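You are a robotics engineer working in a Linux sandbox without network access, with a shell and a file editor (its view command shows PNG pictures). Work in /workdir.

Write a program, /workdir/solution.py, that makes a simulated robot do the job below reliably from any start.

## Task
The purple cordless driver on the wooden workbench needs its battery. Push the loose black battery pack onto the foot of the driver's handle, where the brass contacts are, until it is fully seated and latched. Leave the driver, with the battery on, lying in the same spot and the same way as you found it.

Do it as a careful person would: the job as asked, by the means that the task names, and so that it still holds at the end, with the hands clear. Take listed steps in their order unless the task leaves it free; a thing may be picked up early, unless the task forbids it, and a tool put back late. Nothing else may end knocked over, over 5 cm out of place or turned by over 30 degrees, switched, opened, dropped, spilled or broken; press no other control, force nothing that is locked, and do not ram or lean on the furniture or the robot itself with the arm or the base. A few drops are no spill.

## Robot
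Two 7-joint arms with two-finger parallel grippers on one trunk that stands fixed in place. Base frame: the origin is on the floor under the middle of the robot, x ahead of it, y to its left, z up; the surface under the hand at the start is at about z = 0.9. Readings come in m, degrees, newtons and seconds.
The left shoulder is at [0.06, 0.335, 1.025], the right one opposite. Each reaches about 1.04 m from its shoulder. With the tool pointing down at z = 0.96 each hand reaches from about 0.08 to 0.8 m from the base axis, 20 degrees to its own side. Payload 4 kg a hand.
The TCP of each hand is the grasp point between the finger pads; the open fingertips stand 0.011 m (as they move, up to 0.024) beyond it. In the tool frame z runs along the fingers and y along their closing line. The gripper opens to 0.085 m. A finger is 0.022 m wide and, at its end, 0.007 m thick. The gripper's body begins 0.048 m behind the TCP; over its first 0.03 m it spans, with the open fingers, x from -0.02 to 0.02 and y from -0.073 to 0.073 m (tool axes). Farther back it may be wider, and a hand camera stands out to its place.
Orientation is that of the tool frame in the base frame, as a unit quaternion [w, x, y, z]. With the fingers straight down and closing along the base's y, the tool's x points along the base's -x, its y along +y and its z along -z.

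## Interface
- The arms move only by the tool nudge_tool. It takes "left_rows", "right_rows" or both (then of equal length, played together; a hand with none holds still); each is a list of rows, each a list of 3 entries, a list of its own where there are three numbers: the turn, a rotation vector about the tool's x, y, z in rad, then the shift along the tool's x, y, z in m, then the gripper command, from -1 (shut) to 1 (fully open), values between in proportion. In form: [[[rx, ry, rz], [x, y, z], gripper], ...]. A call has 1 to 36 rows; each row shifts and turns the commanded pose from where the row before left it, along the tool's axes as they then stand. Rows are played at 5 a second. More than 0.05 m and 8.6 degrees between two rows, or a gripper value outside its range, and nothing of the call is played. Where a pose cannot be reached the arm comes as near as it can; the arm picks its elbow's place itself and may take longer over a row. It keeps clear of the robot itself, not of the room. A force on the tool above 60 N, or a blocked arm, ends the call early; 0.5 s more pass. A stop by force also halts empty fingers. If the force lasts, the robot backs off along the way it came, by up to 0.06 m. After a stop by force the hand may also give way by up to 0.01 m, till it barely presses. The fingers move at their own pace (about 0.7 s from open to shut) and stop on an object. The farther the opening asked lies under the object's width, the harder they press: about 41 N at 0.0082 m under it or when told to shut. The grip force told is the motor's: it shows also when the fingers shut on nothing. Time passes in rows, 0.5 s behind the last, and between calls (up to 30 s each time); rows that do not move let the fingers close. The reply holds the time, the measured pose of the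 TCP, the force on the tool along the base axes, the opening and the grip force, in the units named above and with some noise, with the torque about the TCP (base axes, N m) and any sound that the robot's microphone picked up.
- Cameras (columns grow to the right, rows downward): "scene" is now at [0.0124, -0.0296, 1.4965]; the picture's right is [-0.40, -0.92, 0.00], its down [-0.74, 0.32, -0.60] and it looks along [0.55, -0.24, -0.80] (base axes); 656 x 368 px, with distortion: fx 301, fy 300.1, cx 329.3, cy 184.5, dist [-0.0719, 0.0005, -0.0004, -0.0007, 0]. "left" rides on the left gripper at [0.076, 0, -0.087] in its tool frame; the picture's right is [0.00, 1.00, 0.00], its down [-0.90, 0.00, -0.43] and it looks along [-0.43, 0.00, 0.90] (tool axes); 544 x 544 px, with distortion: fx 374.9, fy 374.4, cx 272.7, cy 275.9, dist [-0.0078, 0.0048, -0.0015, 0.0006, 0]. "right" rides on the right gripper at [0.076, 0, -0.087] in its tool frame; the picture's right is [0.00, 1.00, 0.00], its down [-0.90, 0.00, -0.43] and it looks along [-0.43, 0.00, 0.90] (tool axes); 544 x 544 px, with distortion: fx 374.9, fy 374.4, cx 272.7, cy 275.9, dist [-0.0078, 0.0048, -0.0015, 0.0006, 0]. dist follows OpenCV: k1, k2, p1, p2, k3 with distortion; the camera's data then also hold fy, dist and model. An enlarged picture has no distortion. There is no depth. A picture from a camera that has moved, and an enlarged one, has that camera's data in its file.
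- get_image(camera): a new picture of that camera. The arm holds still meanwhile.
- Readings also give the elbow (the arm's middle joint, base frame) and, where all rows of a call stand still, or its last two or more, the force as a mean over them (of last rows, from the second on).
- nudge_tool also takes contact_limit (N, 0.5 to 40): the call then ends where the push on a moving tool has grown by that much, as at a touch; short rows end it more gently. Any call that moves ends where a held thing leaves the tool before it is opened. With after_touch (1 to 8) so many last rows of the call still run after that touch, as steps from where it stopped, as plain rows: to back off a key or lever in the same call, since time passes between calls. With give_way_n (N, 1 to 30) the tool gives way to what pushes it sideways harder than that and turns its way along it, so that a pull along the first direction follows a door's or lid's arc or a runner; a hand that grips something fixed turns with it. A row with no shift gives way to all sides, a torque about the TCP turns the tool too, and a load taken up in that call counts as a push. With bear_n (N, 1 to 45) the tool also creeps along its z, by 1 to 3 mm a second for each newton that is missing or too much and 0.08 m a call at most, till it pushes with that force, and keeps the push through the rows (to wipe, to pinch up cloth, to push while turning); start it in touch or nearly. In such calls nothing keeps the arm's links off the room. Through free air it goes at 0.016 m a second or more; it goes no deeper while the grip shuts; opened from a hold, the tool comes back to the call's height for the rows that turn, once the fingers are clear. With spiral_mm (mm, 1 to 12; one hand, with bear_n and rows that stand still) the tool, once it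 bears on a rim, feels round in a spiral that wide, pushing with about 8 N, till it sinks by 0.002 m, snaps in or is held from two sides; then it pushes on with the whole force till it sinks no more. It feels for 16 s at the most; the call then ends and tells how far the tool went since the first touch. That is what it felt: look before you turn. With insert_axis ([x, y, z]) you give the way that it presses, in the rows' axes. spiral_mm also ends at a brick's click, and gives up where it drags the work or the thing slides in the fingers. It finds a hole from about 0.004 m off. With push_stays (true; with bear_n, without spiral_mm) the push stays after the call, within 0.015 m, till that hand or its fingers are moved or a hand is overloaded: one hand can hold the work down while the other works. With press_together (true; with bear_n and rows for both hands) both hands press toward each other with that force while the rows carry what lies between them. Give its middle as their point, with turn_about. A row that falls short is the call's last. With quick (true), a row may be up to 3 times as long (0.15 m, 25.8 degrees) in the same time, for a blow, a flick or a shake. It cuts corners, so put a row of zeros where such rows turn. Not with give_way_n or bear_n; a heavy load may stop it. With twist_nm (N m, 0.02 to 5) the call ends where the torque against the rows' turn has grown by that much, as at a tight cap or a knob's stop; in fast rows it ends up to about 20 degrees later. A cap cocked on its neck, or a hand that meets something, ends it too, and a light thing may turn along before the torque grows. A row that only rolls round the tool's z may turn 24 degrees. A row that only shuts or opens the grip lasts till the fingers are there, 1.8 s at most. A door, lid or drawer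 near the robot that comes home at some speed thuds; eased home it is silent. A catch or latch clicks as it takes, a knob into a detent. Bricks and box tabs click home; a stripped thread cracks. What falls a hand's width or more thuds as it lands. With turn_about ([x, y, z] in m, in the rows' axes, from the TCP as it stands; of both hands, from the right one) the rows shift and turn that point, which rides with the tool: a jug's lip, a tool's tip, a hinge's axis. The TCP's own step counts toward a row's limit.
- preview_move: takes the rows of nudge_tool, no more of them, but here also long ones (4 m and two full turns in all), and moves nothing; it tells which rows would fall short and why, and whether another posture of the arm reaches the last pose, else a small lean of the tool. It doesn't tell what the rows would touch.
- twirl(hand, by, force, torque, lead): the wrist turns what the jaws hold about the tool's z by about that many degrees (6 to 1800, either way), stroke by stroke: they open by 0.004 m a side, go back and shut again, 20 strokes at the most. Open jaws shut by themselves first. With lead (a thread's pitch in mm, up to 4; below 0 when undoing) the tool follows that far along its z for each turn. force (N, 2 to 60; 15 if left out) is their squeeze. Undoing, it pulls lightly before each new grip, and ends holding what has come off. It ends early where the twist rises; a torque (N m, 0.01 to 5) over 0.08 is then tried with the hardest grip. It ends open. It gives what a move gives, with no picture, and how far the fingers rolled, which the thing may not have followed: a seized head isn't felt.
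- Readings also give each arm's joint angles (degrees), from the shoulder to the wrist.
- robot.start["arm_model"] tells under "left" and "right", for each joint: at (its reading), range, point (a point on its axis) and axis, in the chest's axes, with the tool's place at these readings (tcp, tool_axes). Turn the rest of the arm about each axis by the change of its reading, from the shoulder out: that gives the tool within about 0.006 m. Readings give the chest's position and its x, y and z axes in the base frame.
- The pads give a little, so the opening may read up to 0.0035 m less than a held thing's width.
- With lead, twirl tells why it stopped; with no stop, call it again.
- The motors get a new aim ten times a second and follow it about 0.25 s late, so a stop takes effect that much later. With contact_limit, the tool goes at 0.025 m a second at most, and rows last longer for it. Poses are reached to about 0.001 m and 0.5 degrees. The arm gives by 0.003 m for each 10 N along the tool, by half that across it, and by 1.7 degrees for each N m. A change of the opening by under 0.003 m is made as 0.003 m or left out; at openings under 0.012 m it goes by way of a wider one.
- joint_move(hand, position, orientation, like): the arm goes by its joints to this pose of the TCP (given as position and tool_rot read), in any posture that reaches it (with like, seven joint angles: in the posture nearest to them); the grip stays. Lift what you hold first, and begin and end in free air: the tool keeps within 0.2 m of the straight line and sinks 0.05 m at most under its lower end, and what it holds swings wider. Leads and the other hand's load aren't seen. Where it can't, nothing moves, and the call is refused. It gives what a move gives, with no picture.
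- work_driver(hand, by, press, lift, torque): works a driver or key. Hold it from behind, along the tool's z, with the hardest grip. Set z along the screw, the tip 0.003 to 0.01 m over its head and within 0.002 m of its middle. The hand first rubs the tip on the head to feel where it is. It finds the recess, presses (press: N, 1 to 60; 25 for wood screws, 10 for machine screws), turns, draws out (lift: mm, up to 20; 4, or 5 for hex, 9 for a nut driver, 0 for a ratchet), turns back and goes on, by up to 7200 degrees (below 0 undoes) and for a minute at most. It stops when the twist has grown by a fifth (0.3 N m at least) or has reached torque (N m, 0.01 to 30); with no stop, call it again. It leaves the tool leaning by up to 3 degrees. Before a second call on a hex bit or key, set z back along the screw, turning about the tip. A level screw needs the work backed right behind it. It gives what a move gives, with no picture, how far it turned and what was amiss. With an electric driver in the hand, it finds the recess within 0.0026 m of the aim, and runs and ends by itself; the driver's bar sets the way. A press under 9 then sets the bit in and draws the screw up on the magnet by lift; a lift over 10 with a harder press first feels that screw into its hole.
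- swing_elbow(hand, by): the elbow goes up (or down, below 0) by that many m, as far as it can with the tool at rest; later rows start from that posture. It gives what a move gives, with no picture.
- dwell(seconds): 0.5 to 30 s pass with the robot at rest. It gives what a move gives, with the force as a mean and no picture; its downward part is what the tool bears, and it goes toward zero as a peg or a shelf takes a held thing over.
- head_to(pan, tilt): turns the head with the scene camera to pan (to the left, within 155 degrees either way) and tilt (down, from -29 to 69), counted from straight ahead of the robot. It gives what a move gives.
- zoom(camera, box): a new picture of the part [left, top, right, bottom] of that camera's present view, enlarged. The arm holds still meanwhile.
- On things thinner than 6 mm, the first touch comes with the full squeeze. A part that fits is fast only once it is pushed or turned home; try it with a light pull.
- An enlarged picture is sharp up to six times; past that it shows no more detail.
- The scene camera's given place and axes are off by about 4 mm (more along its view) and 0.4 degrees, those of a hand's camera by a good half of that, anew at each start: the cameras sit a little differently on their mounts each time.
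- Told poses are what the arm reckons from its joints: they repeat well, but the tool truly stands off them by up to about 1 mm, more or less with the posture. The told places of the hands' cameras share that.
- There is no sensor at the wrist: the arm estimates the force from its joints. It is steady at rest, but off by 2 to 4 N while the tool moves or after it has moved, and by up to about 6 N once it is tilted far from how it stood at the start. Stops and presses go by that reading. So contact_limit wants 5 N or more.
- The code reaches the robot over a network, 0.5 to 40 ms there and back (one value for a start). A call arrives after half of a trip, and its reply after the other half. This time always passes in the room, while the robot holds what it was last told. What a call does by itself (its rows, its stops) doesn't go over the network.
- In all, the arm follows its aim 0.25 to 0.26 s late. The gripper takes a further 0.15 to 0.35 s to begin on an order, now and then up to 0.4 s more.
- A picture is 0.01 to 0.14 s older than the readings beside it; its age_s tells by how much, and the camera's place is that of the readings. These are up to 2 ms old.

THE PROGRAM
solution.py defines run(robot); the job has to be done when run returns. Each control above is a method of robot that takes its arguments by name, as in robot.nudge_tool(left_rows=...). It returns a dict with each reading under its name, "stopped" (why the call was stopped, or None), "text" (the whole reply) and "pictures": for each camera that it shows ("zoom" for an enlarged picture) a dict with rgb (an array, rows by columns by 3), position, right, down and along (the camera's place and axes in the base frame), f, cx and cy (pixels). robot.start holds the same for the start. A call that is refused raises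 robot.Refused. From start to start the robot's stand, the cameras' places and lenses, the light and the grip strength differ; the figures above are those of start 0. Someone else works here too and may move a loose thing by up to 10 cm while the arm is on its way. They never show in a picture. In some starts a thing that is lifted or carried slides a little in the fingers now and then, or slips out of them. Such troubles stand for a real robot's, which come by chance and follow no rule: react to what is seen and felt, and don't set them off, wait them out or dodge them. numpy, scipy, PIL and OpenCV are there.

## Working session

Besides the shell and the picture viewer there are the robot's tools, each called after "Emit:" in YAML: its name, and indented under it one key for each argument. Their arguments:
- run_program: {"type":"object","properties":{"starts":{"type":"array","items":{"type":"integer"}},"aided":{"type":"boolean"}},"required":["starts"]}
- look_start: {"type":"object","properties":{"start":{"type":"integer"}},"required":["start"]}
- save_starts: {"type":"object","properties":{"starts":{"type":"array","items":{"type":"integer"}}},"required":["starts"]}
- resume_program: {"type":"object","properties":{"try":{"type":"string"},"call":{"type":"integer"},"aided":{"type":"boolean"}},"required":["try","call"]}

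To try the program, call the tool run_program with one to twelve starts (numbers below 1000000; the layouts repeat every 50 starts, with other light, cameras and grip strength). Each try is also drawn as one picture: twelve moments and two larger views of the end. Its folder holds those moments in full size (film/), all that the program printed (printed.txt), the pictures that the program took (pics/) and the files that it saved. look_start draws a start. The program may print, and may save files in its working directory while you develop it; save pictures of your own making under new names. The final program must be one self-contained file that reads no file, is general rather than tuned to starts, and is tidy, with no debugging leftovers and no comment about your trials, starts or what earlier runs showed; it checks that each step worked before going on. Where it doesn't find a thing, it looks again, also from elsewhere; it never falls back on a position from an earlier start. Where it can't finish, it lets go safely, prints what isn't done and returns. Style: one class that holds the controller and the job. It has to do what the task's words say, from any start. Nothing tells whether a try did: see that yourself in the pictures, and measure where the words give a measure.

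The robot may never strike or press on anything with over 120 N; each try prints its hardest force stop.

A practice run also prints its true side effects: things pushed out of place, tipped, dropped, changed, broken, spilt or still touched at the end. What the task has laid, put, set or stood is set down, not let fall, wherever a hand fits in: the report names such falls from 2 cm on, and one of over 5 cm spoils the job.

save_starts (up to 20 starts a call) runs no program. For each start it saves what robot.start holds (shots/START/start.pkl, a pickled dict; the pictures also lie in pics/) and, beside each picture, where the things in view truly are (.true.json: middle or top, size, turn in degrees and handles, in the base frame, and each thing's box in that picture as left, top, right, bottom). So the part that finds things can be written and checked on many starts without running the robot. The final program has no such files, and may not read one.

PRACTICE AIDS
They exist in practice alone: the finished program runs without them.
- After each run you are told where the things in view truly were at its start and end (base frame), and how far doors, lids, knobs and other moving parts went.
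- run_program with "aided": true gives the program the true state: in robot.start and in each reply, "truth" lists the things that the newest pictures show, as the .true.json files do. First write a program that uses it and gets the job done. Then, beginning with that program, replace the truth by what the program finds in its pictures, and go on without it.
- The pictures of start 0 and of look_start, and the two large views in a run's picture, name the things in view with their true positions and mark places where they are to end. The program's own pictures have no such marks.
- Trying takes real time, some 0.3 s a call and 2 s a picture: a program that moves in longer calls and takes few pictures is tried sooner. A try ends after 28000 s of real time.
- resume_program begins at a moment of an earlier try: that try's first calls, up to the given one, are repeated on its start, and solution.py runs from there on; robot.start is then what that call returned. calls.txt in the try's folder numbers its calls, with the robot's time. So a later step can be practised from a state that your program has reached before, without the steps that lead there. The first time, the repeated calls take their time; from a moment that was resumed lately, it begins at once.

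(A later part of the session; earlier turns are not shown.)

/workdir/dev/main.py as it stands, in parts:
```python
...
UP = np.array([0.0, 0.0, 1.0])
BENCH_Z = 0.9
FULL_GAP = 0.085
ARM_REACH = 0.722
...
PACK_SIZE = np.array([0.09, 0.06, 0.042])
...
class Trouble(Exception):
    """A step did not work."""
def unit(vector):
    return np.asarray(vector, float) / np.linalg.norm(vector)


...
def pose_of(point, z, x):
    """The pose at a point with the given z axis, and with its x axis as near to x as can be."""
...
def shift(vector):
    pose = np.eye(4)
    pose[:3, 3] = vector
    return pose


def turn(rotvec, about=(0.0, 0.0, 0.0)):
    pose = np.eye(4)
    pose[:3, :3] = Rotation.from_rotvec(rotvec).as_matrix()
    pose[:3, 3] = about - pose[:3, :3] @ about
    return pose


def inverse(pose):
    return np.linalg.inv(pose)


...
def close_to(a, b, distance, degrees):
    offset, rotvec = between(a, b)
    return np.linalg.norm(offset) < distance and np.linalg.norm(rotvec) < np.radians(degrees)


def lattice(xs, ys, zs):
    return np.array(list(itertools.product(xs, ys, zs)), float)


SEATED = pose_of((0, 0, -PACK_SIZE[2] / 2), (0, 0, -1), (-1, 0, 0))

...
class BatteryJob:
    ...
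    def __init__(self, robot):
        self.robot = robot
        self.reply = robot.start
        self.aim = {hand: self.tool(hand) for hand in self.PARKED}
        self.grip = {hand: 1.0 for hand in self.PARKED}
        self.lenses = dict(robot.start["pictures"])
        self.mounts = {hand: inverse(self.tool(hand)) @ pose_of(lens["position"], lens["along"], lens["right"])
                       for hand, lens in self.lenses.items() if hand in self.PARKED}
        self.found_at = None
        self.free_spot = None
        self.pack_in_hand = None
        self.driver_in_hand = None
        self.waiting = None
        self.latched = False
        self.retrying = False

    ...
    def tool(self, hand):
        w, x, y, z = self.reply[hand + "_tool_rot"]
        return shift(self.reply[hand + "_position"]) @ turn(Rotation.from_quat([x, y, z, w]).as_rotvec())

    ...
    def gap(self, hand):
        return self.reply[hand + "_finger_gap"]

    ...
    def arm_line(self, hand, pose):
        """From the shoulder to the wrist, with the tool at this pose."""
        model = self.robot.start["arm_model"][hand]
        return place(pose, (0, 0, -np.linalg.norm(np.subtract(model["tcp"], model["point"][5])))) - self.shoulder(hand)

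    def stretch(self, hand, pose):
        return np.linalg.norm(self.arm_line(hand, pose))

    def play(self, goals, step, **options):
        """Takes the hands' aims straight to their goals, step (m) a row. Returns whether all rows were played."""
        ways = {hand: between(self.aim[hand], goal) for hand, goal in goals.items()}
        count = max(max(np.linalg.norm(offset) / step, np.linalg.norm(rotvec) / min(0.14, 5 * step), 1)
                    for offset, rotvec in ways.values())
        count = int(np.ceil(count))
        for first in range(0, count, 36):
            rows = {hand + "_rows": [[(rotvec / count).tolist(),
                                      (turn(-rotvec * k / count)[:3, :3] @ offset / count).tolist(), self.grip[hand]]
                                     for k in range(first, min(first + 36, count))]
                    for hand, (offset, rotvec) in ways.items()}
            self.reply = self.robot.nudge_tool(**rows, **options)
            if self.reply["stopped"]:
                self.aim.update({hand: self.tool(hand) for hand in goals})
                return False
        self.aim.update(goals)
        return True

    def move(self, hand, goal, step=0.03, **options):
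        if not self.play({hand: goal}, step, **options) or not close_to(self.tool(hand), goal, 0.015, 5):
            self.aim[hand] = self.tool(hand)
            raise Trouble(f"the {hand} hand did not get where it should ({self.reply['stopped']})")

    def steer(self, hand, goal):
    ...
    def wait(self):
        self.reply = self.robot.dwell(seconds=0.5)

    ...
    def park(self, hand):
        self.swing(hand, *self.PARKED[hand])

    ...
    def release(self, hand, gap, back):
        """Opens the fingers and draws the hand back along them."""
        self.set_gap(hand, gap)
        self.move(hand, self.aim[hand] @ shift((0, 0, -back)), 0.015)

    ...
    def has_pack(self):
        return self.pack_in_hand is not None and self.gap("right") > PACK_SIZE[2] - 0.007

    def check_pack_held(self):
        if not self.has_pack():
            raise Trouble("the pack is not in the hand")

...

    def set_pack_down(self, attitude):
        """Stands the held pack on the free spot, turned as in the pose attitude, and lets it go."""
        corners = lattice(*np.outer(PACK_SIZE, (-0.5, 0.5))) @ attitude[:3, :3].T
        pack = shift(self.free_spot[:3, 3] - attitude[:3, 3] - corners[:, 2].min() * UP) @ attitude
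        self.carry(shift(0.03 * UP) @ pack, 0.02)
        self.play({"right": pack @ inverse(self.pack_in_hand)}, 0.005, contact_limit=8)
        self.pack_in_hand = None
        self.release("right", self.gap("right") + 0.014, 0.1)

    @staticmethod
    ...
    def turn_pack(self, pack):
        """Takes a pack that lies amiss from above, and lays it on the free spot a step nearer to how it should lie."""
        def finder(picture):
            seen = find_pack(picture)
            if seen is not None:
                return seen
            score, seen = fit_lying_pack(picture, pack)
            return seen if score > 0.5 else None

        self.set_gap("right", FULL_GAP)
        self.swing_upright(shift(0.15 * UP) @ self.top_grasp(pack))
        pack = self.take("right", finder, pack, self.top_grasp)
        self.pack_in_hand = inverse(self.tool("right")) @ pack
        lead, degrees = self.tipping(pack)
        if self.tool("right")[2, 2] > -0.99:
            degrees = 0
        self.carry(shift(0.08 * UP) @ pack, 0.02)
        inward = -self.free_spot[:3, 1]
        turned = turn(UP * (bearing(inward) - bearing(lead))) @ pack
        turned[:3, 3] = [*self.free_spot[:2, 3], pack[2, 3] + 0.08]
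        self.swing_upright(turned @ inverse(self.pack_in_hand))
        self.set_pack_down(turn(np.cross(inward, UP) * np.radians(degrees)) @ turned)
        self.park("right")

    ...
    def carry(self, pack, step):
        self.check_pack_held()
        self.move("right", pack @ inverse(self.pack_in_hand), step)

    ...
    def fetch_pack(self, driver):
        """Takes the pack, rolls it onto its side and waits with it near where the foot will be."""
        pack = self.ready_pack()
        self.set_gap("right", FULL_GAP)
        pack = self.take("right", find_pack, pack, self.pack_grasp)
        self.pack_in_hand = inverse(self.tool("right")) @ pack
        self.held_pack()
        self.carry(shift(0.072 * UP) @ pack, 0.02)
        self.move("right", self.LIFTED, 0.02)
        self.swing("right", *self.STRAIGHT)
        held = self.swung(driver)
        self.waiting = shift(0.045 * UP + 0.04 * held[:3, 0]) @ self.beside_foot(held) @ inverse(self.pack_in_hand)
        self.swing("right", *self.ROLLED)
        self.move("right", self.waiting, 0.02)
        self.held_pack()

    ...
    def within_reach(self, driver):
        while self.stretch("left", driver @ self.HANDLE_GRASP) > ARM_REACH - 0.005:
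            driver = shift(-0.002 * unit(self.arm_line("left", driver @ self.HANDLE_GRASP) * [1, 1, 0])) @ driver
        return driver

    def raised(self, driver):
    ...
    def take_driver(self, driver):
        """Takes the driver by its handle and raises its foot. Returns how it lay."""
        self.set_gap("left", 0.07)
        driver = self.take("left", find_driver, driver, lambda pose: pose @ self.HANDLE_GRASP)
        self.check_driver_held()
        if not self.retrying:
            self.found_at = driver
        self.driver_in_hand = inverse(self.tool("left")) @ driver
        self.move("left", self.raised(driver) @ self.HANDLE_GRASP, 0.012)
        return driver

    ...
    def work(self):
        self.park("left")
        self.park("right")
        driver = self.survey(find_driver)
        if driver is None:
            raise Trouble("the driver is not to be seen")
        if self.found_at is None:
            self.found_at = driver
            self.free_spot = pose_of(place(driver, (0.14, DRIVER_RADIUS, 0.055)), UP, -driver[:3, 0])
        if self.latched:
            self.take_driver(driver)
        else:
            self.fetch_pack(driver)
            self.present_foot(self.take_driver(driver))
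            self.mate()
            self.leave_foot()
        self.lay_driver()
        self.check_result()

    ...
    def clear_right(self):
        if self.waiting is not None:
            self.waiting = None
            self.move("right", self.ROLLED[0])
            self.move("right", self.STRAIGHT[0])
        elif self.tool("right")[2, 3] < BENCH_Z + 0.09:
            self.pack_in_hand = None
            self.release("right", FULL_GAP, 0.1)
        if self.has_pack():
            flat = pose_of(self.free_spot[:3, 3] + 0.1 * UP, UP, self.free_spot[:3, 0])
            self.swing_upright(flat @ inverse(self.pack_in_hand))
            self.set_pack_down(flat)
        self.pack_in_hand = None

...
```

Emit:
run_program:
  starts: [9,0,2,4,5,6]
  aided: true

```text
start 9: the program ran to its end; ended at 271 s after 258 calls; force stops 0; side effects: battery on the floor; picture: runs/037_start9/film.png
truly, at the start (base frame, m): cordless driver middle [0.627, -0.115, 0.928], turned -135.0 degrees; weathered deck board middle [0.375, -0.403, 0.911], turned -137.0 degrees; driver trigger middle [0.661, -0.094, 0.928], slid to -0.0 (shut 0.0, open 0.007); paint brush middle [0.495, -0.439, 0.908], turned 49.0 degrees
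truly, at the end (base frame, m): cordless driver middle [0.626, -0.116, 0.928], turned -135.0 degrees; weathered deck board middle [0.375, -0.403, 0.911], turned -137.0 degrees; paint brush middle [0.495, -0.439, 0.908], turned 49.0 degrees; print key middle [0.521, -0.702, 0.989], slid to -0.0 (shut 0.0, open 0.004); word dial middle [0.597, -0.675, 0.995], turned to 0.0 degrees (shut 0.0, open 140.0); tin of deck wax middle [0.339, -0.679, 0.925], turned -135.0 degrees; heat gun switch middle [0.76, -0.422, 0.981], turned to -0.0 degrees (shut 0.0, open 56.0); tag printer middle [0.557, -0.67, 0.948], turned -135.0 degrees; heat gun middle [0.807, -0.45, 0.935], turned 35.0 degrees; driver trigger middle [0.661, -0.096, 0.928], slid to -0.0 (shut 0.0, open 0.007)
truly, parts that move: driver trigger slides from 0 (shut) to 7 (open) mm: -0 at the start, -0 to -0 on the way, -0 at the end; word dial turns from 0 (shut) to 140 (open) degrees: 0 at the start, 0 to 0 on the way, 0 at the end; print key slides from 0 (shut) to 4 (open) mm: -0 at the start, -0 to -0 on the way, -0 at the end; heat gun switch turns from 0 (shut) to 56 (open) degrees: -0 at the start, -0 to -0 on the way, -0 at the end; direction switch turns from 0 (shut) to 56 (open) degrees: 0 at the start, 0 to 0.1 on the way, 0.1 at the end; ultrasonic bath timer knob turns from 0 (shut) to 270 (open) degrees: 0 at the start, 0 to 0 on the way, 0 at the end; ultrasonic bath power button slides from 0 (shut) to 2 (open) mm: -0 at the start, -0 to -0 on the way, -0 at the end
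INJECT after line_up 1
Letting go, because the pack is not in the hand
Letting go, because the pack is not to be seen
Letting go, because the pack is not to be seen
Letting go, because the pack is not to be seen
Letting go, because the pack is not to be seen
Not done: the pack is not latched.

start 0: the program ran to its end; ended at 256 s after 251 calls; force stops 0; side effects: battery on the floor; picture: runs/037_start0/film.png
truly, at the start (base frame, m): cordless driver middle [0.592, -0.079, 0.928], turned -135.0 degrees; weathered deck board middle [0.339, -0.368, 0.911], turned -137.0 degrees; paint brush middle [0.46, -0.403, 0.908], turned 49.0 degrees; driver trigger middle [0.626, -0.059, 0.928], slid to -0.0 (shut 0.0, open 0.007)
truly, at the end (base frame, m): cordless driver middle [0.592, -0.08, 0.928], turned -135.0 degrees; paint brush middle [0.46, -0.403, 0.908], turned 49.0 degrees; weathered deck board middle [0.339, -0.368, 0.911], turned -137.0 degrees; print key middle [0.486, -0.667, 0.989], slid to -0.0 (shut 0.0, open 0.004); word dial middle [0.562, -0.64, 0.995], turned to 0.0 degrees (shut 0.0, open 140.0); heat gun switch middle [0.724, -0.386, 0.981], turned to -0.0 degrees (shut 0.0, open 56.0); tag printer middle [0.521, -0.635, 0.948], turned -135.0 degrees; tin of deck wax middle [0.304, -0.643, 0.925], turned -135.0 degrees; heat gun middle [0.772, -0.414, 0.935], turned 35.0 degrees
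truly, parts that move: driver trigger slides from 0 (shut) to 7 (open) mm: -0 at the start, -0 to -0 on the way, -0 at the end; print key slides from 0 (shut) to 4 (open) mm: -0 at the start, -0 to -0 on the way, -0 at the end; word dial turns from 0 (shut) to 140 (open) degrees: 0 at the start, 0 to 0 on the way, 0 at the end; heat gun switch turns from 0 (shut) to 56 (open) degrees: -0 at the start, -0 to -0 on the way, -0 at the end; direction switch turns from 0 (shut) to 56 (open) degrees: 0 at the start, 0 to 0.1 on the way, 0.1 at the end; ultrasonic bath timer knob turns from 0 (shut) to 270 (open) degrees: 0 at the start, 0 to 0 on the way, 0 at the end; ultrasonic bath power button slides from 0 (shut) to 2 (open) mm: -0 at the start, -0 to -0 on the way, -0 at the end; returns drawer slides from 0 (shut) to 115 (open) mm: 0 at the start, 0 to 0 on the way, 0 at the end
INJECT after held_pack 3
Letting go, because the pack is not in the hand
Letting go, because the pack is not to be seen
Letting go, because the pack is not to be seen
Letting go, because the pack is not to be seen
Letting go, because the pack is not to be seen
Not done: the pack is not latched.

start 2: the program ran to its end; ended at 162 s after 114 calls; force stops 0; side effects: none; picture: runs/037_start2/film.png
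truly, at the start (base frame, m): cordless driver middle [0.663, -0.15, 0.928], turned -135.0 degrees; weathered deck board middle [0.41, -0.438, 0.911], turned -137.0 degrees; paint brush middle [0.53, -0.474, 0.908], turned 49.0 degrees; driver trigger middle [0.697, -0.13, 0.928], slid to -0.0 (shut 0.0, open 0.007); direction switch middle [0.771, -0.178, 0.934], turned to 0.0 degrees (shut 0.0, open 56.0)
truly, at the end (base frame, m): cordless driver middle [0.649, -0.148, 0.929], turned -134.0 degrees; battery pack middle [0.614, -0.031, 0.931], turned 46.0 degrees; driver trigger middle [0.683, -0.127, 0.929], slid to -0.0 (shut 0.0, open 0.007); direction switch middle [0.758, -0.174, 0.933], turned to 0.1 degrees (shut 0.0, open 56.0); paint brush middle [0.53, -0.474, 0.908], turned 49.0 degrees; weathered deck board middle [0.41, -0.438, 0.911], turned -137.0 degrees; heat gun middle [0.842, -0.485, 0.935], turned 35.0 degrees; scaled hose barb middle [0.955, -0.078, 0.922], turned 45.0 degrees; heat gun cord middle [0.913, -0.397, 0.91]; scaled return nozzle middle [1.025, -0.007, 0.914], turned 45.0 degrees; ultrasonic bath power button middle [0.988, -0.245, 0.926], slid to -0.0 (shut 0.0, open 0.002); ultrasonic bath timer knob middle [1.027, -0.198, 0.932], turned to 0.0 degrees (shut 0.0, open 270.0); word dial middle [0.633, -0.711, 0.995], turned to 0.0 degrees (shut 0.0, open 140.0)
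truly, parts that move: driver trigger slides from 0 (shut) to 7 (open) mm: -0 at the start, -0 to -0 on the way, -0 at the end; direction switch turns from 0 (shut) to 56 (open) degrees: 0 at the start, 0 to 0.1 on the way, 0.1 at the end; word dial turns from 0 (shut) to 140 (open) degrees: 0 at the start, 0 to 0 on the way, 0 at the end; print key slides from 0 (shut) to 4 (open) mm: -0 at the start, -0 to -0 on the way, -0 at the end; heat gun switch turns from 0 (shut) to 56 (open) degrees: -0 at the start, -0 to -0 on the way, -0 at the end; ultrasonic bath timer knob turns from 0 (shut) to 270 (open) degrees: 0 at the start, 0 to 0 on the way, 0 at the end; ultrasonic bath power button slides from 0 (shut) to 2 (open) mm: -0 at the start, -0 to -0 on the way, -0 at the end
INJECT after move 6
Letting go, because the pack does not sit right in the hand
PRESS snap [23.5, 23.2]
Done: the pack is latched and the driver lies as it was found.

start 4: the program ran to its end; ended at 263 s after 196 calls; force stops 0; side effects: none; picture: runs/037_start4/film.png
truly, at the start (base frame, m): cordless driver middle [0.627, -0.115, 0.928], turned -135.0 degrees; weathered deck board middle [0.375, -0.403, 0.911], turned -137.0 degrees; driver trigger middle [0.661, -0.094, 0.928], slid to -0.0 (shut 0.0, open 0.007); paint brush middle [0.495, -0.439, 0.908], turned 49.0 degrees; direction switch middle [0.736, -0.142, 0.934], turned to 0.0 degrees (shut 0.0, open 56.0)
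truly, at the end (base frame, m): cordless driver middle [0.627, -0.118, 0.929], turned -135.0 degrees; battery pack middle [0.594, 0.0, 0.93], turned 45.0 degrees; driver trigger middle [0.661, -0.097, 0.929], slid to -0.0 (shut 0.0, open 0.007); direction switch middle [0.736, -0.145, 0.933], turned to 0.4 degrees (shut 0.0, open 56.0); paint brush middle [0.495, -0.439, 0.908], turned 49.0 degrees; heat gun middle [0.807, -0.45, 0.935], turned 35.0 degrees; weathered deck board middle [0.375, -0.403, 0.911], turned -137.0 degrees; scaled hose barb middle [0.919, -0.043, 0.922], turned 45.0 degrees; heat gun cord middle [0.877, -0.362, 0.91]; ultrasonic bath power button middle [0.953, -0.21, 0.926], slid to -0.0 (shut 0.0, open 0.002); scaled return nozzle middle [0.99, 0.028, 0.914], turned 45.0 degrees; ultrasonic bath timer knob middle [0.991, -0.162, 0.932], turned to 0.0 degrees (shut 0.0, open 270.0); tag printer middle [0.557, -0.67, 0.948], turned -135.0 degrees
truly, parts that move: driver trigger slides from 0 (shut) to 7 (open) mm: -0 at the start, -0 to -0 on the way, -0 at the end; direction switch turns from 0 (shut) to 56 (open) degrees: 0 at the start, 0 to 1 on the way, 0.4 at the end; print key slides from 0 (shut) to 4 (open) mm: -0 at the start, -0 to -0 on the way, -0 at the end; word dial turns from 0 (shut) to 140 (open) degrees: 0 at the start, 0 to 0 on the way, 0 at the end; heat gun switch turns from 0 (shut) to 56 (open) degrees: -0 at the start, -0 to -0 on the way, -0 at the end; ultrasonic bath timer knob turns from 0 (shut) to 270 (open) degrees: 0 at the start, 0 to 0 on the way, 0 at the end; ultrasonic bath power button slides from 0 (shut) to 2 (open) mm: -0 at the start, -0 to -0 on the way, -0 at the end; returns drawer slides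 from 0 (shut) to 115 (open) mm: 0 at the start, 0 to 0 on the way, 0 at the end
INJECT after swing 3
Letting go, because the pack does not sit right in the hand
SLID [ 3.   0.5 -0.4] [-0.5  0.3  0.3]
PRESS snap [18.6, 21.7]
Done: the pack is latched and the driver lies as it was found.

start 5: the program ran to its end; ended at 198 s after 137 calls; force stops 0; side effects: none; picture: runs/037_start5/film.png
truly, at the start (base frame, m): cordless driver middle [0.592, -0.08, 0.928], turned -135.0 degrees; driver trigger middle [0.626, -0.059, 0.928], slid to -0.0 (shut 0.0, open 0.007); weathered deck board middle [0.339, -0.368, 0.911], turned -137.0 degrees; paint brush middle [0.46, -0.403, 0.908], turned 49.0 degrees; direction switch middle [0.701, -0.107, 0.934], turned to 0.0 degrees (shut 0.0, open 56.0); battery pack middle [0.813, 0.106, 0.921], turned 45.0 degrees
truly, at the end (base frame, m): cordless driver middle [0.592, -0.087, 0.929], turned -135.0 degrees; battery pack middle [0.558, 0.031, 0.931], turned 45.0 degrees; driver trigger middle [0.626, -0.066, 0.929], slid to -0.0 (shut 0.0, open 0.007); direction switch middle [0.701, -0.113, 0.933], turned to 0.1 degrees (shut 0.0, open 56.0); paint brush middle [0.46, -0.403, 0.908], turned 49.0 degrees; heat gun middle [0.771, -0.415, 0.935], turned 35.0 degrees; weathered deck board middle [0.339, -0.368, 0.911], turned -137.0 degrees; scaled hose barb middle [0.884, -0.007, 0.922], turned 45.0 degrees; heat gun cord middle [0.842, -0.326, 0.91]; ultrasonic bath power button middle [0.917, -0.174, 0.926], slid to -0.0 (shut 0.0, open 0.002); scaled return nozzle middle [0.955, 0.063, 0.914], turned 45.0 degrees; word dial middle [0.562, -0.64, 0.995], turned to 0.0 degrees (shut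 0.0, open 140.0); ultrasonic bath timer knob middle [0.956, -0.127, 0.932], turned to 0.0 degrees (shut 0.0, open 270.0); tag printer middle [0.521, -0.635, 0.948], turned -135.0 degrees
truly, parts that move: driver trigger slides from 0 (shut) to 7 (open) mm: -0 at the start, -0 to -0 on the way, -0 at the end; direction switch turns from 0 (shut) to 56 (open) degrees: 0 at the start, 0 to 0.1 on the way, 0.1 at the end; print key slides from 0 (shut) to 4 (open) mm: -0 at the start, -0 to -0 on the way, -0 at the end; word dial turns from 0 (shut) to 140 (open) degrees: 0 at the start, 0 to 0 on the way, 0 at the end; heat gun switch turns from 0 (shut) to 56 (open) degrees: -0 at the start, -0 to -0 on the way, -0 at the end; ultrasonic bath timer knob turns from 0 (shut) to 270 (open) degrees: 0 at the start, 0 to 0 on the way, 0 at the end; ultrasonic bath power button slides from 0 (shut) to 2 (open) mm: -0 at the start, -0 to -0 on the way, -0 at the end; returns drawer slides from 0 (shut) to 115 (open) mm: 0 at the start, 0 to 0 on the way, 0 at the end
INJECT after swing 4
Letting go, because the pack does not sit right in the hand
SLID [-0.1  0.2 -9.9] [ 0.2  6.2 -0.1]
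PRESS snap [25.6, 28.1]
Done: the pack is latched and the driver lies as it was found.

start 6: the program ran to its end; ended at 450 s after 307 calls; force stops 0; side effects: none; picture: runs/037_start6/film.png
truly, at the start (base frame, m): cordless driver middle [0.663, -0.079, 0.928], turned -135.0 degrees; weathered deck board middle [0.41, -0.368, 0.911], turned -137.0 degrees; driver trigger middle [0.697, -0.059, 0.928], slid to -0.0 (shut 0.0, open 0.007); paint brush middle [0.53, -0.403, 0.908], turned 49.0 degrees; direction switch middle [0.771, -0.107, 0.934], turned to 0.0 degrees (shut 0.0, open 56.0)
truly, at the end (base frame, m): cordless driver middle [0.663, -0.08, 0.929], turned -134.0 degrees; battery pack middle [0.627, 0.037, 0.931], turned 46.0 degrees; driver trigger middle [0.696, -0.059, 0.929], slid to -0.0 (shut 0.0, open 0.007); direction switch middle [0.772, -0.106, 0.933], turned to 0.1 degrees (shut 0.0, open 56.0); paint brush middle [0.53, -0.403, 0.908], turned 49.0 degrees; heat gun middle [0.842, -0.414, 0.935], turned 35.0 degrees; weathered deck board middle [0.41, -0.368, 0.911], turned -137.0 degrees; heat gun cord middle [0.913, -0.326, 0.91]; scaled hose barb middle [0.955, -0.007, 0.922], turned 45.0 degrees; ultrasonic bath power button middle [0.988, -0.174, 0.926], slid to -0.0 (shut 0.0, open 0.002); scaled return nozzle middle [1.025, 0.064, 0.914], turned 45.0 degrees; ultrasonic bath timer knob middle [1.027, -0.127, 0.932], turned to 0.0 degrees (shut 0.0, open 270.0)
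truly, parts that move: driver trigger slides from 0 (shut) to 7 (open) mm: -0 at the start, -0 to -0 on the way, -0 at the end; direction switch turns from 0 (shut) to 56 (open) degrees: 0 at the start, 0 to 0.1 on the way, 0.1 at the end; print key slides from 0 (shut) to 4 (open) mm: -0 at the start, -0 to -0 on the way, -0 at the end; word dial turns from 0 (shut) to 140 (open) degrees: 0 at the start, 0 to 0 on the way, 0 at the end; heat gun switch turns from 0 (shut) to 56 (open) degrees: -0 at the start, -0 to -0 on the way, -0 at the end; ultrasonic bath timer knob turns from 0 (shut) to 270 (open) degrees: 0 at the start, 0 to 0 on the way, 0 at the end; ultrasonic bath power button slides from 0 (shut) to 2 (open) mm: -0 at the start, -0 to -0 on the way, -0 at the end; vice jaw slides from 0 (shut) to 80 (open) mm: -0 at the start, -0 to -0 on the way, -0 at the end
Letting go, because the right hand did not get where it should (None)
While letting go: the right hand did not get where it should (None)
SLID [ 0.9 -0.7 -4.3] [-0.1  3.2 -0.1]
INJECT after take_driver 1
Letting go, because the pack is not in the hand
PRESS snap [26.0, 27.2]
Done: the pack is latched and the driver lies as it was found.
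```

```bash
cd /workdir; echo == 6; grep -v "fit \|      F " runs/037_start6/log.txt | sed -n '1,48p' | cut -c1-185; echo == 0;  grep -v "fit \|      F " runs/037_start0/log.txt | awk '/find_foot/{f=1} f' | head -18 | cut -c1-175;  echo == 9;  grep -v "fit \|      F " runs/037_start9/log.txt | awk '/find_foot/{f=1} f' | sed -n '9,22p' | cut -c1-175
```

```text
== 6
#1 3.1 l [0.4201, 0.3799, 1.1504] g85.1 F[3, -1, 1] q[-11, 7, -4, 80, 0, 93, 97]  
#2 7.0 r [0.4206, -0.3998, 1.1501] g85.1 F[1, -1, 0] q[-12, 7, -1, 79, 0, 93, 85]  
  #6 zoom scene [('cor', [0.663, -0.079, 0.928], -135.0, 90)]
    find_driver (array([0.6399, 0.0245, 0.928 ]), -134.3)
  #10 zoom scene [('cor', [0.663, -0.079, 0.928], -135.0, 90)]
    find_pack (array([0.8798, 0.1082, 0.921 ]), 45.5)
#11 12.0 r [0.4204, -0.4004, 1.1505] g85.1 F[0, -1, 1] q[-12, 7, -1, 79, 0, 93, 84]  
#12 17.3 r [0.8003, 0.0234, 1.0285] g85.1 F[-1, 0, 1] q[13, 47, -12, 59, -23, 32, 43]  
  #14 zoom right [('cor', [0.663, -0.079, 0.928], -135.0, 90), ('bat', [0.884, 0.106, 0.921], 45.0, 0)]
    find_pack (array([0.884 , 0.1078, 0.921 ]), 45.0)
#15 21.9 r [0.836, 0.0553, 0.9695] g85.1 F[0, 0, 1] q[16, 56, -10, 50, -22, 31, 42]  
  #17 zoom right [('cor', [0.663, -0.079, 0.928], -135.0, 90), ('bat', [0.884, 0.106, 0.921], 45.0, 0)]
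    find_pack (array([0.8838, 0.1075, 0.921 ]), 45.0)
#18 24.5 r [0.8358, 0.0558, 0.97] g85.1 F[0, 0, 2] q[16, 56, -10, 50, -22, 31, 42]  
#19 28.1 r [0.8739, 0.0924, 0.9225] g85.1 F[0, -1, 1] q[20, 68, -7, 33, -21, 36, 38]  
#20 29.9 r [0.8735, 0.0923, 0.9235] g60.8 F[0, 0, 3] q[20, 68, -7, 33, -21, 36, 38]  
  #22 zoom right [('cor', [0.663, -0.079, 0.928], -135.0, 90), ('bat', [0.887, 0.106, 0.921], 46.0, 0)]
    find_held_pack (array([0.8865, 0.1066, 0.9215]), 45.7)
    SLID [ 1.2 -2.4  0.5] [-0.3  0.2  0.7]
#23 32.4 r [0.8716, 0.0899, 0.9762] g60.4 F[0, -1, -2] q[21, 66, -4, 28, -19, 43, 32]  
#24 33.1 l [0.4202, 0.38, 1.1503] g85.1 F[1, -1, 2] q[-11, 7, -4, 80, 0, 93, 98]  
#25 34.2 r [0.8722, 0.091, 0.9932] g85.1 F[-1, -1, 2] q[21, 64, -4, 28, -19, 43, 32]  
#26 36.1 r [0.8177, 0.0379, 1.0583] g85.1 F[-1, 0, 2] q[17, 48, -6, 50, -23, 38, 38]  
#27 36.8 l [0.4201, 0.38, 1.1504] g85.1 F[0, 0, 1] q[-11, 7, -4, 80, 0, 93, 98]  
#28 40.4 r [0.4198, -0.4002, 1.1501] g85.1 F[0, -3, 0] q[-14, 7, -2, 80, 0, 93, 84]  
  #32 zoom scene [('cor', [0.663, -0.079, 0.928], -135.0, 90)]
    find_driver (array([0.64  , 0.0245, 0.928 ]), -134.3)
  #36 zoom scene [('cor', [0.663, -0.079, 0.928], -135.0, 90)]
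    find_pack (array([0.8799, 0.0985, 0.921 ]), 56.6)
#37 45.4 r [0.42, -0.3999, 1.15] g85.1 F[0, -3, 0] q[-14, 7, -2, 80, 0, 93, 84]  
#38 50.0 r [0.8125, -0.0048, 1.0172] g85.1 F[-1, 0, 2] q[2, 52, -20, 57, -37, 38, 70]  
  #40 zoom right [('cor', [0.663, -0.079, 0.928], -135.0, 90), ('bat', [0.884, 0.096, 0.921], 56.0, 0)]
    find_pack (array([0.8833, 0.0981, 0.921 ]), 56.2)
#41 54.7 r [0.8426, 0.0352, 0.9623] g85.1 F[0, 0, 2] q[7, 61, -18, 49, -36, 36, 69]  
  #43 zoom right [('cor', [0.663, -0.079, 0.928], -135.0, 90), ('bat', [0.884, 0.096, 0.921], 56.0, 0)]
    find_pack (array([0.8834, 0.0978, 0.921 ]), 56.1)
#44 56.5 r [0.8425, 0.0351, 0.9625] g85.1 F[0, 0, 2] q[7, 61, -18, 49, -36, 36, 69]  
#45 59.8 r [0.8748, 0.0822, 0.9222] g85.1 F[-2, -1, 1] q[13, 71, -14, 31, -34, 40, 62]  
#46 61.6 r [0.8747, 0.082, 0.9222] g60.4 F[-1, -1, 2] q[13, 71, -14, 32, -34, 40, 63]  
  #48 zoom right [('cor', [0.663, -0.079, 0.928], -135.0, 90), ('bat', [0.884, 0.097, 0.921], 56.0, 0)]
    find_held_pack (array([0.884 , 0.0976, 0.9216]), 56.3)
    SLID [ 0.1 -0.6  0.6] [-0.3  0.1  0.2]
#49 64.3 r [0.8745, 0.0819, 0.9976] g60.4 F[-1, 0, 1] q[15, 68, -11, 25, -32, 47, 54]  
#50 65.8 r [0.8009, 0.0234, 1.0226] g60.0 F[-1, -1, -1] q[18, 48, -3, 55, -27, 39, 42]  
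#51 69.4 r [0.6601, -0.16, 1.0295] g60.0 F[-1, -1, -2] q[-4, 22, -20, 117, 3, -17, 6]  
#52 74.0 r [0.6198, -0.1997, 1.0345] g60.0 F[-2, -1, -2] q[-40, 39, -36, 120, 72, -48, 62]  
#53 75.4 r [0.6414, -0.2412, 1.029] g60.0 F[-2, 0, -3] q[-38, 50, -26, 90, 112, -70, 29]  
  #55 zoom right [('cor', [0.663, -0.079, 0.928], -135.0, 90), ('bat', [0.642, -0.222, 1.028], 101.0, 73)]
== 0
    find_foot (array([ 0.5658, -0.0315,  0.9686]), -78.9)
#47 71.6 r [0.5227, -0.0567, 0.981] g64.0 F[0, 0, -3] q[-24, 46, -37, 133, 51, -55, 90]  
  #49 zoom right [('cor', [0.662, -0.076, 0.946], -79.0, 75), ('bat', [0.525, -0.041, 0.98], 102.0, 74)]
    find_held_pack (array([ 0.5221, -0.0403,  0.9802]), 101.6)
    SLID [ 0.4  0.1 -0.2] [ 0.1 -0.3 -0.1]
#50 73.9 r [0.5233, -0.0569, 0.9814] g85.3 F[-1, 1, 0] q[-24, 46, -37, 133, 51, -55, 90]  
#51 74.8 r [0.4969, -0.0983, 0.9908] g85.3 F[-1, 2, 0] q[-32, 44, -36, 138, 59, -56, 87]  ['heard: thud']
#53 77.7 r [0.497, -0.0983, 0.9902] g0.0 F[0, 2, -1] q[-32, 44, -36, 138, 59, -56, 87]  
#54 79.2 r [0.4972, -0.0982, 0.9906] g74.1 F[0, 2, -1] q[-32, 44, -36, 138, 60, -56, 87]  
#55 81.1 r [0.45, -0.1738, 1.008] g74.1 F[1, 2, 0] q[-50, 38, -35, 142, 80, -58, 78]  
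#56 82.6 r [0.5652, -0.2168, 1.069] g74.1 F[-1, 1, 0] q[-49, 34, -36, 117, 96, -56, 42]  
#57 86.5 l [0.6209, -0.0147, 0.9528] g40.0 F[-2, 2, -6] q[31, 45, 1, 56, -3, 69, 15]  
#58 89.0 l [0.6181, -0.0118, 0.9302] g40.0 F[-3, 3, -6] q[25, 36, -5, 83, -7, 36, 22]  
#59 92.4 l [0.6191, -0.0128, 0.9299] g65.7 F[-2, 5, 1] q[25, 36, -5, 84, -8, 34, 22]  
#60 94.9 l [0.5729, 0.0326, 1.0558] g65.7 F[-2, 4, 1] q[22, 22, -6, 84, -8, 49, 22]  
#61 99.4 l [0.4198, 0.38, 1.1503] g65.7 F[-1, 3, 2] q[-8, 7, 0, 80, 0, 93, 98]  
#62 100.5 r [0.6205, -0.2007, 1.0355] g74.1 F[0, 1, 0] q[-41, 40, -36, 119, 73, -48, 62]  
#63 103.4 r [0.6601, -0.1591, 1.0301] g74.1 F[-1, 0, 0] q[-16, 25, -36, 117, -14, -19, 28]  
== 9
#53 80.0 r [0.5812, -0.0931, 0.9733] g60.0 F[1, 2, -1] q[-29, 50, -37, 124, 61, -49, 82]  
#54 80.7 r [0.5816, -0.0922, 0.9734] g60.0 F[0, 2, -2] q[-29, 50, -37, 123, 62, -49, 82]  
  #56 zoom right [('cor', [0.695, -0.112, 0.944], -80.0, 74), ('bat', [0.581, -0.071, 0.973], 100.0, 75)]
    find_held_pack (array([ 0.5838, -0.07  ,  0.9713]), 100.4)
    SLID [ 0.1  0.3 -0.5] [ 0.2 -0.1 -0.1]
#57 83.3 r [0.5813, -0.0915, 0.9732] g85.2 F[-1, 1, -1] q[-29, 50, -37, 123, 62, -50, 82]  
#58 85.0 r [0.5536, -0.1323, 0.982] g85.2 F[0, 3, -1] q[-36, 48, -37, 128, 69, -51, 79]  ['heard: thud']
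#60 88.0 r [0.5544, -0.1322, 0.9817] g0.0 F[-1, 2, 0] q[-36, 48, -37, 128, 69, -51, 79]  
#61 89.8 r [0.5543, -0.1323, 0.9813] g74.4 F[0, 2, 0] q[-36, 48, -37, 128, 69, -51, 79]  
#62 91.5 r [0.5053, -0.2061, 0.9985] g74.4 F[-1, 1, -1] q[-51, 43, -35, 132, 86, -55, 71]  
#63 93.0 r [0.5928, -0.2655, 1.0706] g74.4 F[0, 1, -1] q[-51, 36, -34, 110, 102, -58, 37]  
#64 96.8 l [0.6551, -0.0492, 0.9527] g40.0 F[0, -1, -5] q[32, 54, 2, 38, -4, 79, 15]  
#65 99.3 l [0.6515, -0.0459, 0.9299] g40.0 F[-1, 1, -3] q[28, 42, -3, 72, -8, 41, 21]  
#66 101.5 l [0.652, -0.0464, 0.9301] g65.6 F[0, 1, 0] q[28, 42, -3, 72, -8, 40, 21]  
```

```bash
cd /workdir; grep -h "^#" runs/035_start3/log.txt | sed -n '42,52p' | cut -c1-330; echo; cat runs/0[23]*/log.txt | grep "^#" | grep -o "\['.*" | sed 's/[0-9.-]\+/N/g' | sort | uniq -c | sort -rn | head -12 | cut -c1-330;  cat runs/0[23]*/log.txt | grep "^#" | grep -o "stopped.*" | sed 's/[0-9.-]\+/N/g' | sort | uniq -c | sort -rn | head | cut -c1-300
```

```text
#117 146.5 r [0.5006, -0.1723, 0.9982] g85.1 F[1, 0, -2] q[26, 24, 9, 85, -4, 72, 118]  
#120 149.0 r [0.5003, -0.1738, 0.9983] g85.1 F[1, -1, -2] q[25, 24, 9, 86, -4, 71, 118]  
#121 152.5 r [0.5001, -0.1729, 0.928] g85.1 F[1, 0, -2] q[26, 28, 10, 93, -5, 60, 119]  
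#122 154.3 r [0.5, -0.1729, 0.9285] g59.9 F[2, -1, 0] q[26, 28, 10, 93, -5, 60, 119]  
#123 155.6 r [0.4999, -0.1738, 1.008] g59.9 F[0, 0, -3] q[25, 23, 9, 84, -4, 73, 118]  
#124 165.2 r [0.5247, -0.1959, 1.0088] g59.9 F[1, -1, -4] q[20, 26, 5, 80, -2, 74, -59]  
#125 168.6 r [0.5226, -0.1941, 0.9694] g59.9 F[1, 1, 3] q[-18, 75, -41, 44, -21, 117, -61]  
#126 169.7 r [0.5225, -0.1942, 0.9672] g59.9 F[2, -2, -4] q[-18, 75, -41, 44, -21, 116, -60] stopped in row 3 (right hand): the force on the tool changed by as much as was asked; the commanded pose now lies on the row's line, as far along as the tool got ["stopped in row 3 (right hand): the force on the tool changed by as much a
#127 170.8 r [0.5224, -0.193, 0.9676] g74.3 F[2, 1, -1] q[-18, 75, -41, 44, -21, 116, -60]  
#128 172.2 r [0.5329, -0.2053, 0.9715] g74.3 F[2, 0, -2] q[-22, 83, -70, 39, 0, 117, -74]  
#129 173.1 l [0.4204, 0.3801, 1.1502] g85.1 F[-1, 0, 2] q[-12, 7, -5, 80, 1, 93, 98]  

     59 ['stops so far: N']
     52 ['heard: snap']
      3 ['heard: thud']
      3 ['heard: click']
      2 ['stops so far: N', 'stopped in row N (left hand): the arm was blocked; the commanded pose is now the measured one']
      2 ['heard: snap', 'stops so far: N']
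      1 ['stopped in row N (right hand): the held thing left the tool; the commanded pose is now the measured one']
      1 ['heard: thud, thud']
      7 stopped in row N (right hand): the force on the tool changed by as much as was asked; the commanded pose now lies on the row's line, as far along as the tool got ["stopped in row N (right hand): the force on the tool changed by as much as was asked; the commanded pose now lies on the row's l
      2 stopped in row N (left hand): the arm was blocked; the commanded pose is now the measured one ['stops so far: N', 'stopped in row N (left hand): the arm was blocked; the commanded pose is now the measured one']
      1 stopped in row N (right hand): the held thing left the tool; the commanded pose is now the measured one ['stopped in row N (right hand): the held thing left the tool; the commanded pose is now the measured one']
      1 stopped in row N (left hand): the force on the tool changed by as much as was asked; the commanded pose now lies on the row's line, as far along as the tool got ["stopped in row N (left hand): the force on the tool changed by as much as was asked; the commanded pose now lies on the row's lin
```

```bash
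cd /workdir; cat dev/main.py > solution.py; cat >> solution.py <<'EOF'


def run(robot):
    j = BatteryJob(robot); j.park("right")
    p = j.aim["right"]
    g = shift((0.45, 0, 0.15)) @ p
    print(j.play({"right": g}, 0.03), j.tool("right")[:3, 3], g[:3, 3], [l for l in j.reply["text"].split("\n") if not l.startswith(("time", "left", "right", "chest", "head"))])
    j.wait(); print(j.tool("right")[:3, 3])
    print(j.play({"right": p}, 0.03), j.tool("right")[:3, 3], p[:3, 3])
    j.wait(); print(j.tool("right")[:3, 3])
EOF
```

```text
(no output)
```

Emit:
run_program:
  starts: [0]
  aided: true

```text
start 0: the program ran to its end; ended at 12 s after 5 calls; force stops 0; side effects: none; picture: runs/038_start0/film.png
truly, at the start (base frame, m): cordless driver middle [0.592, -0.079, 0.928], turned -135.0 degrees; weathered deck board middle [0.339, -0.368, 0.911], turned -137.0 degrees; paint brush middle [0.46, -0.403, 0.908], turned 49.0 degrees; driver trigger middle [0.626, -0.059, 0.928], slid to -0.0 (shut 0.0, open 0.007)
truly, at the end (base frame, m): cordless driver middle [0.592, -0.079, 0.928], turned -135.0 degrees; vice jaw middle [-0.014, -0.551, 0.97], slid to -0.0 (shut 0.0, open 0.08); weathered deck board middle [0.339, -0.368, 0.911], turned -137.0 degrees; tin of deck wax middle [0.304, -0.643, 0.925], turned -135.0 degrees; paint brush middle [0.46, -0.403, 0.908], turned 49.0 degrees; driver trigger middle [0.626, -0.059, 0.928], slid to -0.0 (shut 0.0, open 0.007); print key middle [0.486, -0.667, 0.989], slid to -0.0 (shut 0.0, open 0.004)
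truly, parts that move: driver trigger slides from 0 (shut) to 7 (open) mm: -0 at the start, -0 to -0 on the way, -0 at the end; print key slides from 0 (shut) to 4 (open) mm: -0 at the start, -0 to -0 on the way, -0 at the end; word dial turns from 0 (shut) to 140 (open) degrees: 0 at the start, 0 to 0 on the way, 0 at the end; heat gun switch turns from 0 (shut) to 56 (open) degrees: -0 at the start, -0 to -0 on the way, -0 at the end; direction switch turns from 0 (shut) to 56 (open) degrees: 0 at the start, 0 to 0 on the way, 0 at the end; vice jaw slides from 0 (shut) to 80 (open) mm: -0 at the start, -0 to -0 on the way, -0 at the end; vice screw bar turns from 0 (shut) to 200 (open) degrees: -0 at the start, -0 to -0 on the way, -0 at the end
True [ 0.581  -0.3999  1.203 ] [ 0.8701 -0.4005  1.3005] []
[ 0.5809 -0.4     1.2032]
True [ 0.1396 -0.4001  1.0514] [ 0.4201 -0.4005  1.1505]
[ 0.1401 -0.4002  1.0516]
```

```bash
cd /workdir; python - <<'EOF'
s=open('dev/main.py').read()
def rep(a,b):
    global s
    assert s.count(a)==1,(s.count(a),a)
    s=s.replace(a,b)
rep('''        if not self.play({hand: goal}, step, **options) or not close_to(self.tool(hand), goal, 0.015, 5):
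            self.aim[hand] = self.tool(hand)
            raise Trouble(f"the {hand} hand did not get where it should ({self.reply['stopped']})")
''','''        if not self.play({hand: goal}, step, **options):
            raise Trouble(f"the {hand} hand was stopped ({self.reply['stopped']})")
        for _ in range(4):
            if close_to(self.tool(hand), goal, 0.015, 5):
                return
            self.wait()
        self.aim[hand] = self.tool(hand)
        raise Trouble(f"the {hand} hand fell short of its goal")
''')
rep('''    def play(self, goals''','''    def into_reach(self, hand, pose, margin):
        """The level shift toward the shoulder after which the arm reaches this pose with margin (m) to spare."""
        back = np.zeros(3)
        while self.stretch(hand, shift(back) @ pose) > ARM_REACH - margin and np.linalg.norm(back) < 0.2:
            back -= 0.002 * unit(self.arm_line(hand, pose) * [1, 1, 0])
        return shift(back)

    def play(self, goals''')
rep('''        while self.stretch("left", driver @ self.HANDLE_GRASP) > ARM_REACH - 0.005:
            driver = shift(-0.002 * unit(self.arm_line("left", driver @ self.HANDLE_GRASP) * [1, 1, 0])) @ driver
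        return driver
''','''        return self.into_reach("left", driver @ self.HANDLE_GRASP, 0.005) @ driver
''')
rep('''    def set_pack_down(self, attitude):
        """Stands the held pack on the free spot, turned as in the pose attitude, and lets it go."""
        corners = lattice(*np.outer(PACK_SIZE, (-0.5, 0.5))) @ attitude[:3, :3].T
        pack = shift(self.free_spot[:3, 3] - attitude[:3, 3] - corners[:, 2].min() * UP) @ attitude
        self.carry(shift(0.03 * UP) @ pack, 0.02)
        self.play({"right": pack @ inverse(self.pack_in_hand)}, 0.005, contact_limit=8)
        self.pack_in_hand = None
        self.release("right", self.gap("right") + 0.014, 0.1)
''','''    def lift_pack(self, height):
        self.check_pack_held()
        lifted = shift(height * UP) @ self.aim["right"]
        self.move("right", self.into_reach("right", lifted, 0.025) @ lifted, 0.02)

    def set_pack_down(self):
        """Lowers the held pack onto the bench and lets it go."""
        pack = self.tool("right") @ self.pack_in_hand
        self.play({"right": grounding(pack) @ self.aim["right"]}, 0.005, contact_limit=8)
        self.pack_in_hand = None
        self.release("right", min(FULL_GAP, self.gap("right") + 0.014), 0.1)

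    def put_pack_aside(self, attitude):
        """Stands the held pack on the free spot, turned as in the pose attitude."""
        pack = shift(self.free_spot[:3, 3] - attitude[:3, 3]) @ attitude
        self.carry(shift(0.03 * UP) @ grounding(pack) @ pack, 0.02)
        self.set_pack_down()
''')
rep('''SEATED = pose_of(''','''def grounding(pack):
    """The shift that brings the pack's lowest corner to the height of the bench."""
    return shift(UP * (BENCH_Z - pack[2, 3] + np.abs(pack[2, :3]) @ PACK_SIZE / 2))


SEATED = pose_of(''')
rep('''        self.carry(shift(0.08 * UP) @ pack, 0.02)
''','''        self.lift_pack(0.08)
''')
rep('''        self.carry(shift(0.072 * UP) @ pack, 0.02)
''','''        self.lift_pack(0.072)
''')
rep("self.set_pack_down(turn(np.cross","self.put_pack_aside(turn(np.cross")
rep("            self.set_pack_down(flat)","            self.put_pack_aside(flat)")
rep('''        elif self.tool("right")[2, 3] < BENCH_Z + 0.09:
            self.pack_in_hand = None
            self.release("right", FULL_GAP, 0.1)
''','''        elif self.tool("right")[2, 3] < BENCH_Z + 0.11:
            if self.has_pack():
                self.set_pack_down()
            else:
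                self.release("right", FULL_GAP, 0.1)
''')
rep('''        if not self.retrying:
            self.found_at = driver
''','''        if self.found_at is None:
            knocked = self.retrying and not close_to(driver, self.first_seen, 0.02, 4)
            self.found_at = self.first_seen if knocked else driver
''')
rep('''        if self.found_at is None:
            self.found_at = driver
            self.free_spot''','''        if self.first_seen is None:
            self.first_seen = driver
            self.free_spot''')
rep('''        self.found_at = None
''','''        self.first_seen = None
        self.found_at = None
''')
open('dev/main.py','w').write(s)
EOF
cat dev/main.py dev/wrap.py > solution.py; python -m pyflakes dev/main.py 2>&1 | head; python -c "import ast;ast.parse(open('solution.py').read())"
```

```text
python3.13: No module named pyflakes
```

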